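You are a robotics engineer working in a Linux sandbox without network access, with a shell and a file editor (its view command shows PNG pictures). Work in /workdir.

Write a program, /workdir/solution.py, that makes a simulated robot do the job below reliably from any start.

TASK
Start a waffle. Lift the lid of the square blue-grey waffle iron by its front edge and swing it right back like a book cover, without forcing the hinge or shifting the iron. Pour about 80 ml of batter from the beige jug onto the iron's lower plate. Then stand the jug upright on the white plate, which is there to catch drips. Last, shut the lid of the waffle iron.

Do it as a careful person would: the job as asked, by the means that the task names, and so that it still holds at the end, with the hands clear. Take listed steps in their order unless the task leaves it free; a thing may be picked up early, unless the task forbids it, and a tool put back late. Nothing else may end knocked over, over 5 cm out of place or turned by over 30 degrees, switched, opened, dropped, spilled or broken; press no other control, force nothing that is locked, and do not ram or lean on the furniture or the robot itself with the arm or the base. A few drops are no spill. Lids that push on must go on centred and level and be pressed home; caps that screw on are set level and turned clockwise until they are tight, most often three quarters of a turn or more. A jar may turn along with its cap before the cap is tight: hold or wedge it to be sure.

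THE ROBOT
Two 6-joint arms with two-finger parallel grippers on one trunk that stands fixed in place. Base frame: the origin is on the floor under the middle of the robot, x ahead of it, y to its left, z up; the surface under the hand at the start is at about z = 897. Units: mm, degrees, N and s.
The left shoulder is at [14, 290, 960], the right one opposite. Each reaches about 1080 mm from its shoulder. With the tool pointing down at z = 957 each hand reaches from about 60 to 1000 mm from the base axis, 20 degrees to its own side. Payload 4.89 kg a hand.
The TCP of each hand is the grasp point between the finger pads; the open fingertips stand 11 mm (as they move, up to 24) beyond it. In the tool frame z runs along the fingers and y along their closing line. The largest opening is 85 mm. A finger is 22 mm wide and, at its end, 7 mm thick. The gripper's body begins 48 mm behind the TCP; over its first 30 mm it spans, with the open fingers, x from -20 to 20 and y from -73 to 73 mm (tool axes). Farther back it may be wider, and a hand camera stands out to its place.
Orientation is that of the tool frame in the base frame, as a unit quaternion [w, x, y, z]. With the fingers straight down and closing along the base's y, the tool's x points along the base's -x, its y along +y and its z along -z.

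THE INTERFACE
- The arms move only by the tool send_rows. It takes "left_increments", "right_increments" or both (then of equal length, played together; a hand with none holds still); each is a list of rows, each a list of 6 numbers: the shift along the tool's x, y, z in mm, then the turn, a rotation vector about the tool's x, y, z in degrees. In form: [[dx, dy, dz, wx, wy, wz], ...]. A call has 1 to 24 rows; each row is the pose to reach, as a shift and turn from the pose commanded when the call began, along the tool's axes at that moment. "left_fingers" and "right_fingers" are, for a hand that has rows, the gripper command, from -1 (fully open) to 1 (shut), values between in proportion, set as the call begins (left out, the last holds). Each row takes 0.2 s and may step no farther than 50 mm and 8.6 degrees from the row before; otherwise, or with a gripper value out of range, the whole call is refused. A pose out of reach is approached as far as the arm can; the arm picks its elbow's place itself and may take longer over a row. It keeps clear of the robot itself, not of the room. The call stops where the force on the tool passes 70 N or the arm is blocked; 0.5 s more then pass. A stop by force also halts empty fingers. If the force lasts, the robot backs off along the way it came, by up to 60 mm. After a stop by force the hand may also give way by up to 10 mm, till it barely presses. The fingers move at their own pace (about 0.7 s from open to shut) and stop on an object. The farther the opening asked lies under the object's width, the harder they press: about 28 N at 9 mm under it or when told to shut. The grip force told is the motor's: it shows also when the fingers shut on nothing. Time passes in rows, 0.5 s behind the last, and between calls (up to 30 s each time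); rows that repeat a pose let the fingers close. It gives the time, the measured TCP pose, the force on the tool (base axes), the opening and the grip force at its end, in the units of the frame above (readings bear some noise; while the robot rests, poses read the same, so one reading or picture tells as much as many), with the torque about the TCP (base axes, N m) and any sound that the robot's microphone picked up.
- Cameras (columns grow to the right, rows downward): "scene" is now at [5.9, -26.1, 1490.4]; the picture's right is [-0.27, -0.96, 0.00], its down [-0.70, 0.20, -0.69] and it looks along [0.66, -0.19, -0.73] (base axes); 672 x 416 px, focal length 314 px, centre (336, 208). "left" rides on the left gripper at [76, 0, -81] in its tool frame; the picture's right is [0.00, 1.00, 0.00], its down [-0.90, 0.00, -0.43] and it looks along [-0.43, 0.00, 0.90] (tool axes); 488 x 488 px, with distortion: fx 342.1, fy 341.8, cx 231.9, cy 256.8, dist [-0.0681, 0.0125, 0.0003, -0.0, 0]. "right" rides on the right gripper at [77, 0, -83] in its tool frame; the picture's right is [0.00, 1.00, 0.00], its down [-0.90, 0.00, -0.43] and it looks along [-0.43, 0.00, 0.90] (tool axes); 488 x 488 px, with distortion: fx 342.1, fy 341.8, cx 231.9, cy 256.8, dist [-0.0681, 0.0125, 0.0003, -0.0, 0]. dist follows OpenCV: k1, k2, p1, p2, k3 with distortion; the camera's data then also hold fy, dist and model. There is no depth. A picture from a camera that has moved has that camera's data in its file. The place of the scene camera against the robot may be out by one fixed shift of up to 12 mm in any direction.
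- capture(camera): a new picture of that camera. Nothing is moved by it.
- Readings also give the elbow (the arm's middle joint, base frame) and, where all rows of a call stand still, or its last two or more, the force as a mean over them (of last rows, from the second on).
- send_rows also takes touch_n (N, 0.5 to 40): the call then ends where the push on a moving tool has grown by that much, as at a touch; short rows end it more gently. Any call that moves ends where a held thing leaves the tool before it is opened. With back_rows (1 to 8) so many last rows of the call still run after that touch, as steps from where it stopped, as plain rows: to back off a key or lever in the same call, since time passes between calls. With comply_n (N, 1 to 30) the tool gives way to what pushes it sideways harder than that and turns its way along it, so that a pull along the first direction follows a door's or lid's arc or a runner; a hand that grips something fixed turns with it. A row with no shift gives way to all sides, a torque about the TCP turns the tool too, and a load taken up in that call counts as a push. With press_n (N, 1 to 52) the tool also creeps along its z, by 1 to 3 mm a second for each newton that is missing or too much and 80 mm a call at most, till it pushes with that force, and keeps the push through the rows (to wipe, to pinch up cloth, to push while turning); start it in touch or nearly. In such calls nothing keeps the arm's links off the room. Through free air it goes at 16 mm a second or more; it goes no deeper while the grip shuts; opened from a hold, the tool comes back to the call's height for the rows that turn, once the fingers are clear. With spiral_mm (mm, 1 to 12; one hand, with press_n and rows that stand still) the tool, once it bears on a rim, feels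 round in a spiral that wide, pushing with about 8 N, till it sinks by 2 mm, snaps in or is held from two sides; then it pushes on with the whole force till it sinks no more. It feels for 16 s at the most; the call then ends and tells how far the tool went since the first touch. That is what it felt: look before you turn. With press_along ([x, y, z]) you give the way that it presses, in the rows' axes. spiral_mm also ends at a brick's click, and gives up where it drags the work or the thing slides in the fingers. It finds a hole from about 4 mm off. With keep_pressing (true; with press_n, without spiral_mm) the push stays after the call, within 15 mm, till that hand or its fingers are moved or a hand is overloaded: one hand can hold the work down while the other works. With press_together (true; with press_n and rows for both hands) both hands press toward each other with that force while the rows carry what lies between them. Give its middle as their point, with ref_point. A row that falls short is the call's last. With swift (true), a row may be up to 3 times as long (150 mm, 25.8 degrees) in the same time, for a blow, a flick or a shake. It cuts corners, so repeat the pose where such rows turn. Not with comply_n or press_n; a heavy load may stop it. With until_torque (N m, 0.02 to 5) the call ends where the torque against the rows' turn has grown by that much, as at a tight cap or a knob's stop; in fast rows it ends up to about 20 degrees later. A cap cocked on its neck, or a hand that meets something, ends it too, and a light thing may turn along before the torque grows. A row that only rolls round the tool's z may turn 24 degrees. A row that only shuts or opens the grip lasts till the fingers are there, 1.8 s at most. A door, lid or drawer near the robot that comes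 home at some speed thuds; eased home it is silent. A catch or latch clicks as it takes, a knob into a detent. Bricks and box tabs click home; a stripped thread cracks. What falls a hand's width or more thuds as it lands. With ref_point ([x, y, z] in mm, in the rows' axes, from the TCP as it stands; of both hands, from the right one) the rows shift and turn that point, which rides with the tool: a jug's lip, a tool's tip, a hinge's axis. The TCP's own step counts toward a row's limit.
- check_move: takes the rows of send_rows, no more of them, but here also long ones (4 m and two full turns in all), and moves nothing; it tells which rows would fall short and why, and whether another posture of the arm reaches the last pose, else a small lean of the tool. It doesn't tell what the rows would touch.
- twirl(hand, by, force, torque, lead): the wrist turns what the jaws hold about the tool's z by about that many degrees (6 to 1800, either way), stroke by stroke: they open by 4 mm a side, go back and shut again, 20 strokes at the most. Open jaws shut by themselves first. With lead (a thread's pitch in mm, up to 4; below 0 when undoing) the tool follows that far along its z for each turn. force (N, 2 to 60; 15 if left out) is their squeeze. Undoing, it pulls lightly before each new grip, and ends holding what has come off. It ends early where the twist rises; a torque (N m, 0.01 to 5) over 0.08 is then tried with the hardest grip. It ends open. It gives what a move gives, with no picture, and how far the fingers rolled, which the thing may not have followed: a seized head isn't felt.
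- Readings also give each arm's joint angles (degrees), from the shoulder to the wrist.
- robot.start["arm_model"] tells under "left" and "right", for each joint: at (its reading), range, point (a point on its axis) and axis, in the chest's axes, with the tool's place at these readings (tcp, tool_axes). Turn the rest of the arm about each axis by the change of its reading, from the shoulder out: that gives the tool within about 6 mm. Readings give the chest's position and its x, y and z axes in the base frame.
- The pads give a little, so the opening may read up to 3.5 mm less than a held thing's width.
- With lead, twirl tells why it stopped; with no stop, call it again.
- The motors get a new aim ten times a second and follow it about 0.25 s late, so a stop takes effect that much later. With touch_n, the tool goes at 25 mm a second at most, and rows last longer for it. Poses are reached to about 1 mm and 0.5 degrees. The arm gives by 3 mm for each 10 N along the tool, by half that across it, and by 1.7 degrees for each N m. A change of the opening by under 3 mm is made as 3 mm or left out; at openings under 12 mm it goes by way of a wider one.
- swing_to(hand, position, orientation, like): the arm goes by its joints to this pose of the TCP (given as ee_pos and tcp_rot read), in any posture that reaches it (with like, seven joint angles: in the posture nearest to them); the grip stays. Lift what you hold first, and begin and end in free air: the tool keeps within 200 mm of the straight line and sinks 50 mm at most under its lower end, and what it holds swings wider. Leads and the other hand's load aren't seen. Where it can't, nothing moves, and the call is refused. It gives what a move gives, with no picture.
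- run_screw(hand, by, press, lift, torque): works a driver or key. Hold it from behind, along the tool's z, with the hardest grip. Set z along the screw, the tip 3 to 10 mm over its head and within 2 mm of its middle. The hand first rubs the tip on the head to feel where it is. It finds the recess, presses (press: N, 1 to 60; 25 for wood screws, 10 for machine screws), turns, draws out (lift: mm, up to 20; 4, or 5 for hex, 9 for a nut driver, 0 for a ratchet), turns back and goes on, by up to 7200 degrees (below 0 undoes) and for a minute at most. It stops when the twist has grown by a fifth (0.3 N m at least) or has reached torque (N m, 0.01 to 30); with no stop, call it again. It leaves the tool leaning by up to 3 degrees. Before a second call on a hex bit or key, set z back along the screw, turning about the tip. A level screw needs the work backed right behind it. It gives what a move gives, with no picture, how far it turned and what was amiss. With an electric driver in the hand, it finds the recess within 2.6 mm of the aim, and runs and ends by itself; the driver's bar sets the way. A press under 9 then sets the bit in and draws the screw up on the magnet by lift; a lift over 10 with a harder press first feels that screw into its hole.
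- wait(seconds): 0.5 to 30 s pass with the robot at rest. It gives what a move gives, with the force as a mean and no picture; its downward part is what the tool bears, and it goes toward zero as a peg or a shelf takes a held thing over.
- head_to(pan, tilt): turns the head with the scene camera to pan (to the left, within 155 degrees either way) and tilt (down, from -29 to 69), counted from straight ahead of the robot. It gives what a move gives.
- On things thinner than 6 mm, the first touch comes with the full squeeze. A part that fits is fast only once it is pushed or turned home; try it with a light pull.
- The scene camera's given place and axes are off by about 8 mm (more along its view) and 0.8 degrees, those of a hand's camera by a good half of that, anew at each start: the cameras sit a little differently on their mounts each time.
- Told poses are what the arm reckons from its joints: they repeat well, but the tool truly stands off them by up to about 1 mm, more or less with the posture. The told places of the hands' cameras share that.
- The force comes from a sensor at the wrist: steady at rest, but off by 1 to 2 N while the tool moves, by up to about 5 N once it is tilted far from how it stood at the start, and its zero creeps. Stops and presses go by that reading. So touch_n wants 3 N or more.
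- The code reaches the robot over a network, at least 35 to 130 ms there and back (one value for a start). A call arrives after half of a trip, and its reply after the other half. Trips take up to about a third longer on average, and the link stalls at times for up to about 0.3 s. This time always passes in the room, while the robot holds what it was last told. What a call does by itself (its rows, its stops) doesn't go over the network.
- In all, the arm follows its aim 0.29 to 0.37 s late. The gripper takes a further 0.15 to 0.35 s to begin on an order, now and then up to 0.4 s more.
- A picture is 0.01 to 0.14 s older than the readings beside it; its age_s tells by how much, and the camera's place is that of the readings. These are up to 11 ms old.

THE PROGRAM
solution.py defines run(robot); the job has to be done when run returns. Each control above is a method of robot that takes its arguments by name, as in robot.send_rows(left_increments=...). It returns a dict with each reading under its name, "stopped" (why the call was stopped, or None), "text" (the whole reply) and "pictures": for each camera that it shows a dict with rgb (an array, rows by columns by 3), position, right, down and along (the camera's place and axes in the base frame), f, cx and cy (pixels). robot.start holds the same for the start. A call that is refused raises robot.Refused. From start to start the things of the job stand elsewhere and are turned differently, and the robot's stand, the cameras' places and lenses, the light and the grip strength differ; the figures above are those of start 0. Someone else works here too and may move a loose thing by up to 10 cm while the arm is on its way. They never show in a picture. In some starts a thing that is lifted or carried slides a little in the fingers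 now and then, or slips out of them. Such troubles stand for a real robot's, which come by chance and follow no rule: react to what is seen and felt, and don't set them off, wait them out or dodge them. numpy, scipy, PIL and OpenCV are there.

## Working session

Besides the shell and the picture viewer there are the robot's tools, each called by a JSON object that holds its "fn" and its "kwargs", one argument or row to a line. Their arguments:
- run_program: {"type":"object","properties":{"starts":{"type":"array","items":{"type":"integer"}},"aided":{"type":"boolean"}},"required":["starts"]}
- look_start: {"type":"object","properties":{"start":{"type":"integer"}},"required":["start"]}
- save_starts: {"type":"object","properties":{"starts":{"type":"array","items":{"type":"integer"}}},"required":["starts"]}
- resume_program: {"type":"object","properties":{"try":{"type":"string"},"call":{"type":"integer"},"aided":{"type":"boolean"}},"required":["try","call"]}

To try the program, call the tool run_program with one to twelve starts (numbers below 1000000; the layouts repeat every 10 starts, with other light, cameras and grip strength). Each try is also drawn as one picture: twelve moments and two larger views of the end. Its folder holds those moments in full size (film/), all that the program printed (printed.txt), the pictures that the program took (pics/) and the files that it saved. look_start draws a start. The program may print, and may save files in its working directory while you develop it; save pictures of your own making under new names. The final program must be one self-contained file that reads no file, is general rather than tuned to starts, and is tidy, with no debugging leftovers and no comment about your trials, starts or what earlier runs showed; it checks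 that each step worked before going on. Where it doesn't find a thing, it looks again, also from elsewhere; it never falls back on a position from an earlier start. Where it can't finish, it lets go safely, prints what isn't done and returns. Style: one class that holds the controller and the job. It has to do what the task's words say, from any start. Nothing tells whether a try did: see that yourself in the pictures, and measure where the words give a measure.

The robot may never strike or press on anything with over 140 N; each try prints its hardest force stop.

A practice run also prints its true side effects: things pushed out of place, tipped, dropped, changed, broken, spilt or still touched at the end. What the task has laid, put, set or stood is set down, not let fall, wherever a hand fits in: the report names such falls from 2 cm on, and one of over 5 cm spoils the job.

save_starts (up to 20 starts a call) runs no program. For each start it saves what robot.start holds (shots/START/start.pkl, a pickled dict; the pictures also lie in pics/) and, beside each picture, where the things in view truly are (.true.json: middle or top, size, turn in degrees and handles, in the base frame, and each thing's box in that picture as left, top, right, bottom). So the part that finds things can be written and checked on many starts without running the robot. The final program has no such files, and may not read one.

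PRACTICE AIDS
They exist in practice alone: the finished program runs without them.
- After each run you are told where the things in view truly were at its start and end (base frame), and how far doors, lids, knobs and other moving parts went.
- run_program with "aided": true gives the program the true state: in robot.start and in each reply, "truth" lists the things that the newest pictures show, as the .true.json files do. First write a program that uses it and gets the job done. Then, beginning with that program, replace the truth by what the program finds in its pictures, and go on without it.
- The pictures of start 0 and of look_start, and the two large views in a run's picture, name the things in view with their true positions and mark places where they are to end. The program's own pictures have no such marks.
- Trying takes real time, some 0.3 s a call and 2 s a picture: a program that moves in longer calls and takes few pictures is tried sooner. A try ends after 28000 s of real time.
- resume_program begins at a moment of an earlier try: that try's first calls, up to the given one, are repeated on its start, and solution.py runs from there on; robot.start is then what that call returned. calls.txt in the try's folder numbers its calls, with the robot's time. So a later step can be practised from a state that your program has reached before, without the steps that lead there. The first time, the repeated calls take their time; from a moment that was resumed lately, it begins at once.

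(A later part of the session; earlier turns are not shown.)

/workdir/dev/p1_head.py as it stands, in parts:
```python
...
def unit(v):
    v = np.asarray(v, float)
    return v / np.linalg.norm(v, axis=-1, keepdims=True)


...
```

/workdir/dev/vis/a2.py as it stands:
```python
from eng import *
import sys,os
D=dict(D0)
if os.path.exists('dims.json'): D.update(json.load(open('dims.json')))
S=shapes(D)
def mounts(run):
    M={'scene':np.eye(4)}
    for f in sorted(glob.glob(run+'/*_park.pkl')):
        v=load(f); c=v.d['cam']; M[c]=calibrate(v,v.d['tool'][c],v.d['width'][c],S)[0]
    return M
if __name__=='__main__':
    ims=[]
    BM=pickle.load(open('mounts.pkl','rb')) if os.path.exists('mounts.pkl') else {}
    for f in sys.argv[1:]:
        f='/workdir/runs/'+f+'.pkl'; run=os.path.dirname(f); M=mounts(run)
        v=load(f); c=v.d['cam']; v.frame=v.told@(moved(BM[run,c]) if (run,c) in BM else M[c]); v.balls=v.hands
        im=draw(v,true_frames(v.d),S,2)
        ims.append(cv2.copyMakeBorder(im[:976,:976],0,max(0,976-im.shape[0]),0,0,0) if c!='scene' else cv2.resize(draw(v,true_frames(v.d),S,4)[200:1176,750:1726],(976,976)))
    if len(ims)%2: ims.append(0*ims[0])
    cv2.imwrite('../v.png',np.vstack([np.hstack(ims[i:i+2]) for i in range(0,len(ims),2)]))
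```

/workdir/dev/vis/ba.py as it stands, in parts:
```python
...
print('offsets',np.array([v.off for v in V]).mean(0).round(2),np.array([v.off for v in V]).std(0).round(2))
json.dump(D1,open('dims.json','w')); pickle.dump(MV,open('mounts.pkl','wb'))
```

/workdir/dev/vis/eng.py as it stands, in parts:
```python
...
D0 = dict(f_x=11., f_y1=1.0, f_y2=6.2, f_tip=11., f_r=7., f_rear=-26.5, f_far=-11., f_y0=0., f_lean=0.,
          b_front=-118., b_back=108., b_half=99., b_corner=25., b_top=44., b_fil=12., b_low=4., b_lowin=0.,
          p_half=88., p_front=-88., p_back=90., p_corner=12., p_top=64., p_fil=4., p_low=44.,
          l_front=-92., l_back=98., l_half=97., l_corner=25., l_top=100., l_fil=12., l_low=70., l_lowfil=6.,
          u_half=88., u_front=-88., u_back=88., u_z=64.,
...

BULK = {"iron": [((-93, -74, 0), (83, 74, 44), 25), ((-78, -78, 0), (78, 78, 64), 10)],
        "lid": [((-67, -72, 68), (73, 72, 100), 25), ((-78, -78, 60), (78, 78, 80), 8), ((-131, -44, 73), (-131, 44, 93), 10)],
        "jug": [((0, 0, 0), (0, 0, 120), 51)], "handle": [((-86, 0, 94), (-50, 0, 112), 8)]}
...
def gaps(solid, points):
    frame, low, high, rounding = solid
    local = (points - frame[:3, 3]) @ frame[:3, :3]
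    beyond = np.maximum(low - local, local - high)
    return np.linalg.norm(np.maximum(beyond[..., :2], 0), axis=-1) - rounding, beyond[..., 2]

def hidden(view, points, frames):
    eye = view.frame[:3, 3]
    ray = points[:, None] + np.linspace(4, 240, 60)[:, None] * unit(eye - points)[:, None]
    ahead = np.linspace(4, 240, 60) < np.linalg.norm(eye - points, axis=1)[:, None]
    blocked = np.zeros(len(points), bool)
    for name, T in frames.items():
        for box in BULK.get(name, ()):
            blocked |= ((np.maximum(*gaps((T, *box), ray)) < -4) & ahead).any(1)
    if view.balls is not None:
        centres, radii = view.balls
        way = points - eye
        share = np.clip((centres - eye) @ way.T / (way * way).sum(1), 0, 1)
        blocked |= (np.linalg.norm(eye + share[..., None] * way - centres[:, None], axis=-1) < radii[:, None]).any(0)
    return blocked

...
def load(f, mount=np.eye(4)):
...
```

View /workdir/dev/v.png

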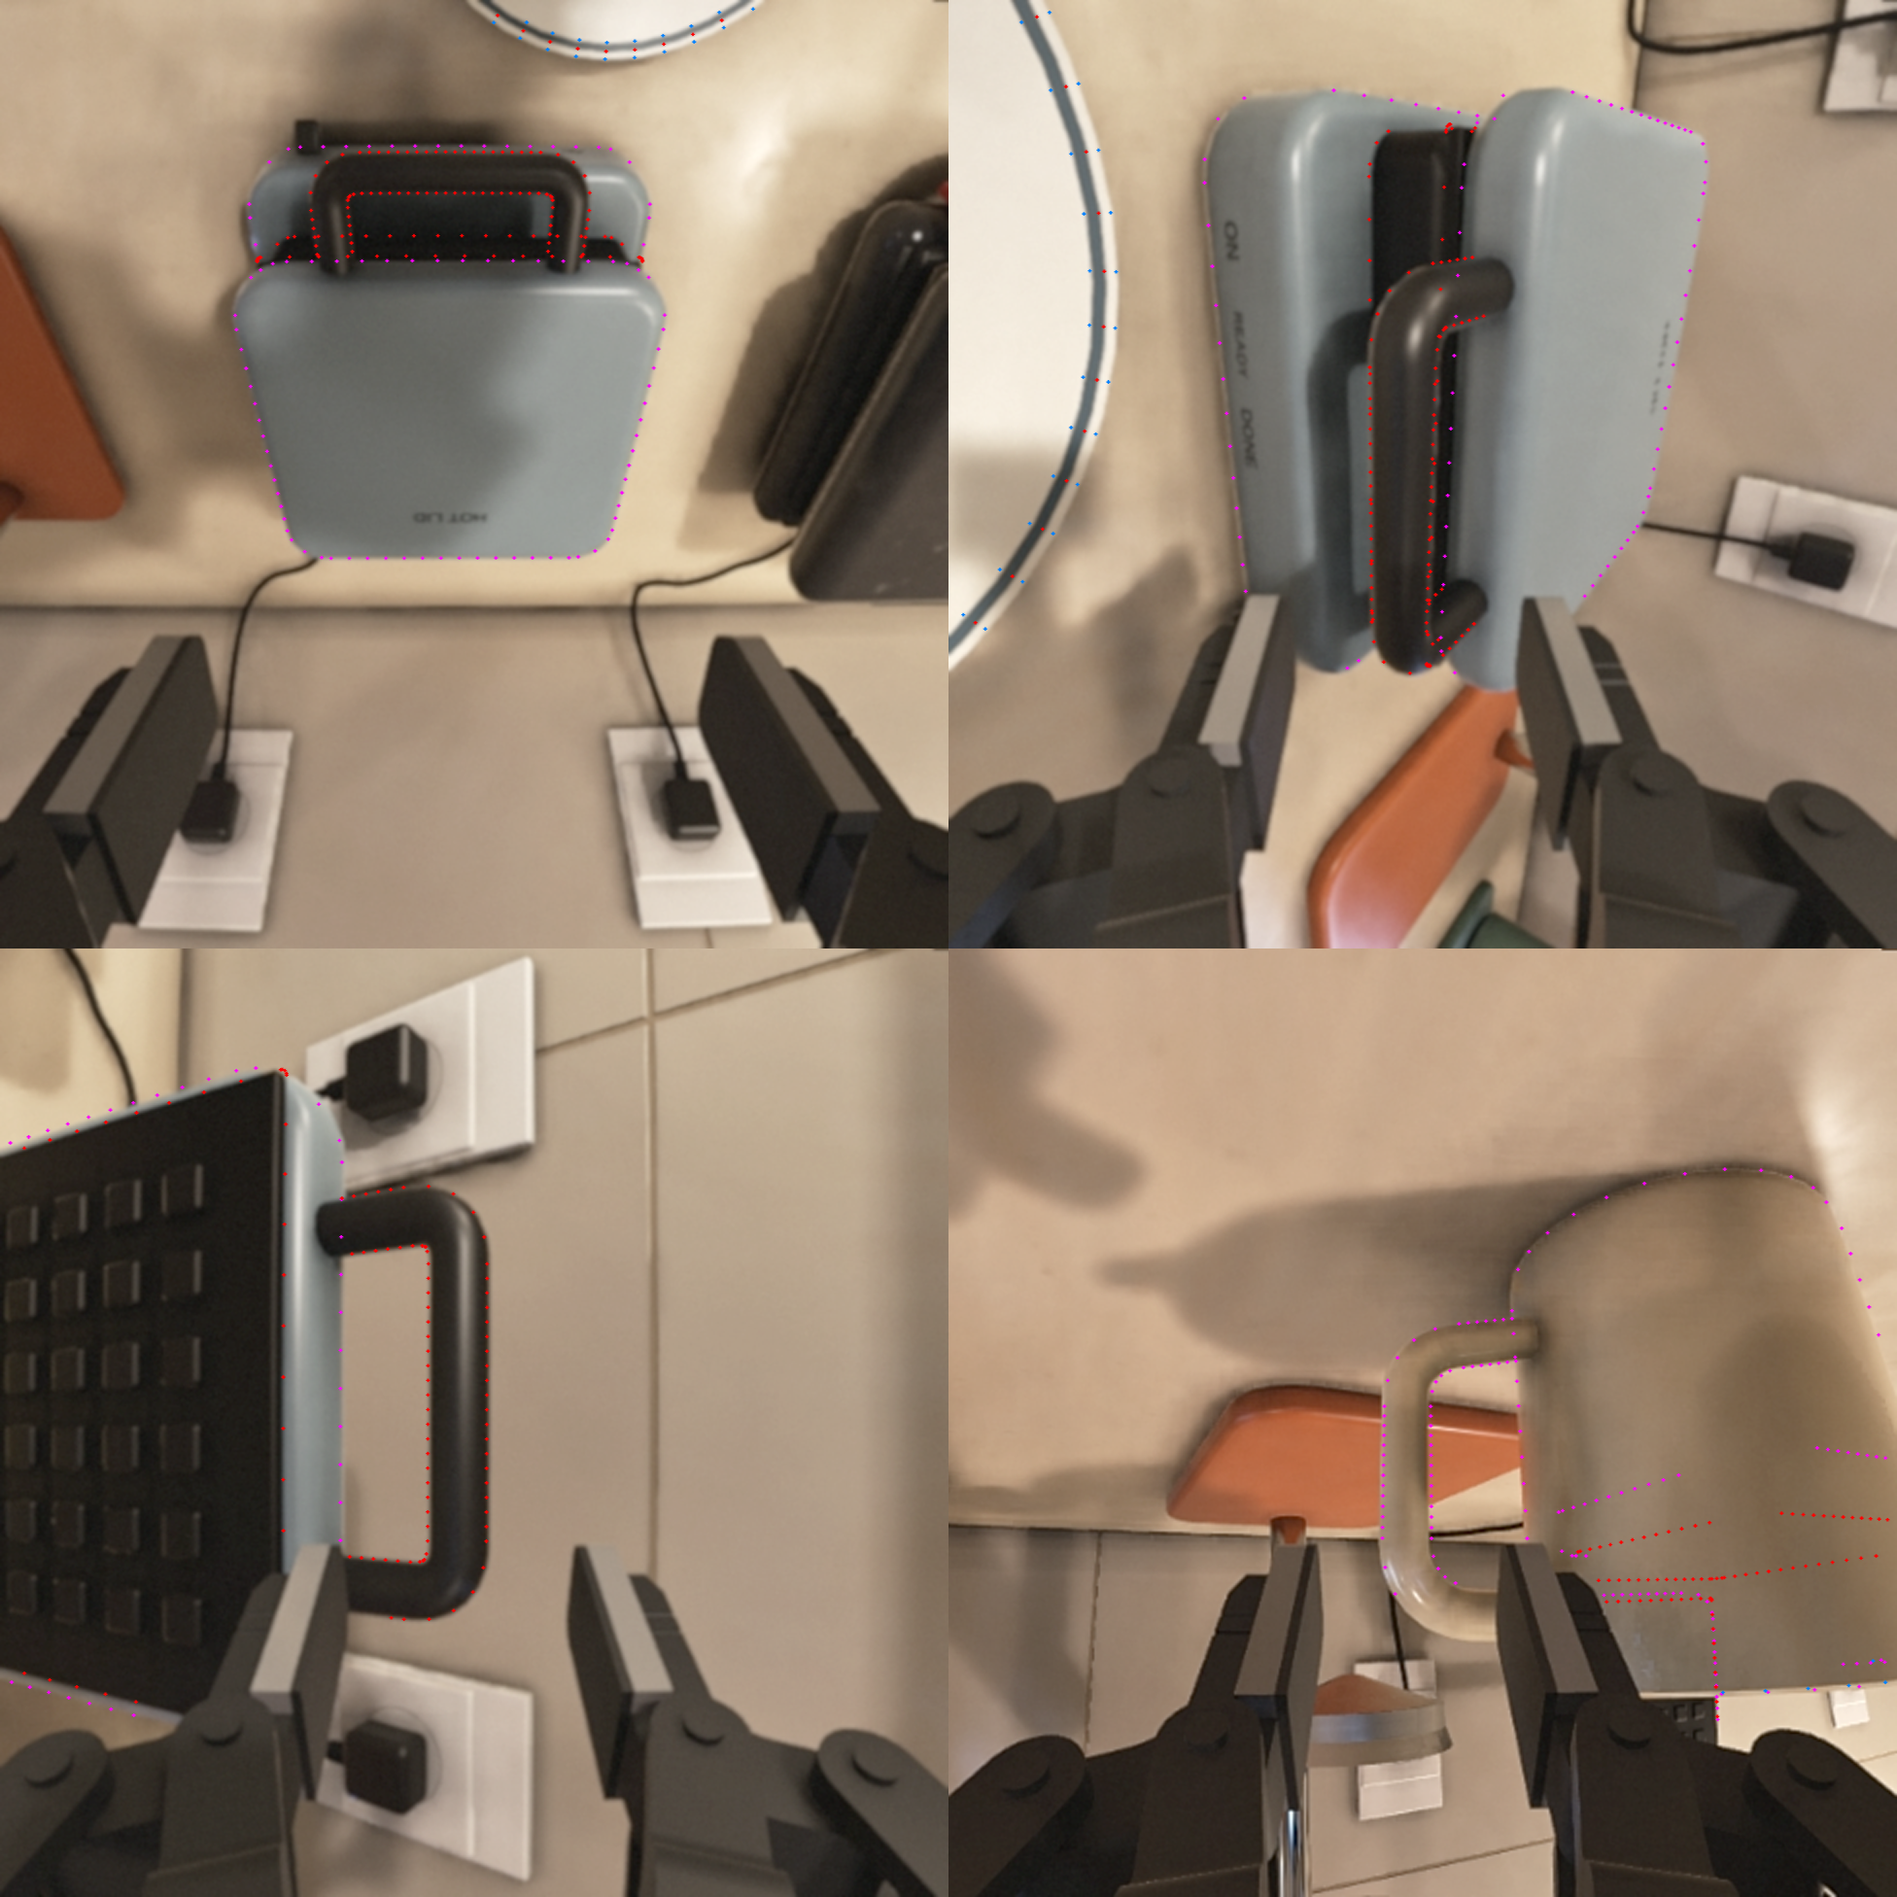

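```bash
cd /workdir/dev/vis; python3 - <<'EOF'
s=open('eng.py').read()
s=s.replace('''    ray = points[:, None] + np.linspace(4, 240, 60)[:, None] * unit(eye - points)[:, None]
    ahead = np.linspace(4, 240, 60) < np.linalg.norm(eye - points, axis=1)[:, None]
''','''    ray = points[:, None] + np.linspace(0.1, 1, 60)[:, None] ** 2 * (eye - points)[:, None]
''').replace("((np.maximum(*gaps((T, *box), ray)) < -4) & ahead).any(1)","(np.maximum(*gaps((T, *box), ray)) < -4).any(1)")
s=s.replace('"lid": [((-67, -72, 68), (73, 72, 100), 25), ((-78, -78, 60), (78, 78, 80), 8)','"lid": [((-65, -74, 70), (73, 74, 97), 25), ((-78, -82, 64), (86, 82, 80), 8)').replace('((-93, -74, 0), (83, 74, 44), 25), ((-78, -78, 0), (78, 78, 64), 10)','((-93, -74, 0), (85, 74, 40), 25), ((-74, -78, 0), (82, 78, 63), 12)')
s=s.replace("l_low=70., l_lowfil=6.","l_low=70., l_lowfil=9.").replace("b_top=44.","b_top=40.").replace("p_low=44.","p_low=40.").replace("l_top=100., l_fil=12.","l_top=97., l_fil=8.").replace("b_fil=12.","b_fil=8.")
open('eng.py','w').write(s)
import json
d=json.load(open('dims.json')); d.update(l_lowfil=9.,l_low=71.); json.dump(d,open('dims.json','w'))
EOF
python3 ba.py | tail -19 | cut -c1-1500
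```

```text
10 1 {'iron': (6200, np.float64(0.75), np.float64(0.6)), 'lid': (7075, np.float64(0.74), np.float64(0.6)), 'plate': (5178, np.float64(0.93), np.float64(0.86)), 'finger': (7622, np.float64(0.83), np.float64(0.63)), 'jug': (2263, np.float64(0.74), np.float64(0.54)), 'handle': (1748, np.float64(0.72), np.float64(0.51))}
{'f_x': 11.0, 'f_y1': 1.61, 'f_y2': 6.73, 'f_tip': 11.31, 'f_r': 5.22, 'f_rear': -26.23, 'f_far': -11.0, 'f_y0': 0.2, 'f_lean': 0.02, 'b_front': -117.56, 'b_back': 102.95, 'b_half': 99.13, 'b_corner': 24.6, 'b_top': 39.29, 'b_fil': 6.4, 'b_low': 5.72, 'b_lowin': -0.21, 'p_half': 89.95, 'p_front': -85.86, 'p_back': 93.56, 'p_corner': 13.04, 'p_top': 63.06, 'p_fil': 4.21, 'p_low': 39.8, 'l_front': -89.21, 'l_back': 98.25, 'l_half': 99.11, 'l_corner': 24.86, 'l_top': 97.46, 'l_fil': 8.78, 'l_low': 71.5, 'l_lowfil': 3.75, 'u_half': 89.94, 'u_front': -87.47, 'u_back': 93.88, 'u_z': 66.62, 'h_x': -130.62, 'h_z': 82.65, 'h_y': 50.33, 'h_r': 7.58, 'h_bend': 14.39, 'j_rim': 51.92, 'j_in': 48.69, 'j_top': 120.0, 'j_r0': 47.41, 'j_r1': 51.28, 'j_foot': 45.92, 'j_hr': 5.72, 'j_hx0': -84.06, 'j_hx1': -87.78, 'j_hz0': 35.56, 'j_hz1': 97.99, 'j_hz0w': 29.62, 'j_hz1w': 103.76, 'j_bend': 14.72, 's_tip': 64.57, 's_half': 15.16, 's_z': 121.56, 'pl_in': 93.88, 'pl_out': 97.16, 'pl_edge': 100.23, 'pl_zin': 20.36, 'pl_zout': 21.02, 'pl_z': 21.08}
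_start1 left [ 1.58 -3.99  0.44  0.05 -0.35 -0.06]
_start1 right [ 1.59 -1.85  3.02  0.2  -0.19  0.09]
start10 left [-2.54  2.79 -4.4  -0.44 -0.03 -0.46]
start10 right [-2.07 -0.46  4.39  0.31  0.13 -0.17]
_start3 left [-2.66 -4.62  0.2   0.13  0.08 -0.54]
_start3 right [-4.27 -1.81  2.55  0.54  0.2   0.06]
_start5 left [-2.02 -1.04  4.62 -0.07  0.4  -0.11]
_start5 right [-2.33 -0.46  9.28  0.62  0.47  0.44]
_start6 left [-1.86  1.33  2.8  -0.33  0.39  0.02]
_start6 right [ 5.43  0.89 -6.42 -0.34 -0.21  0.27]
_start7 left [ 0.67  3.51 -0.04 -0.31 -0.08  0.38]
_start7 right [ 2.95 -0.68 10.24  0.32 -0.54  0.19]
_start8 left [ 1.7  -3.73 -4.59 -0.17  0.03  0.2 ]
_start8 right [-0.22 -0.22 -7.21 -0.21 -0.    0.52]
_start9 left [ -7.34   1.44 -11.69   0.08  -0.15  -0.16]
_start9 right [ 0.52 -1.5  -1.57 -0.38  0.37  0.07]
offsets [ 0.03  0.01  0.   -0.    0.    0.  ] [0.32 0.29 0.25 0.03 0.03 0.02]
```

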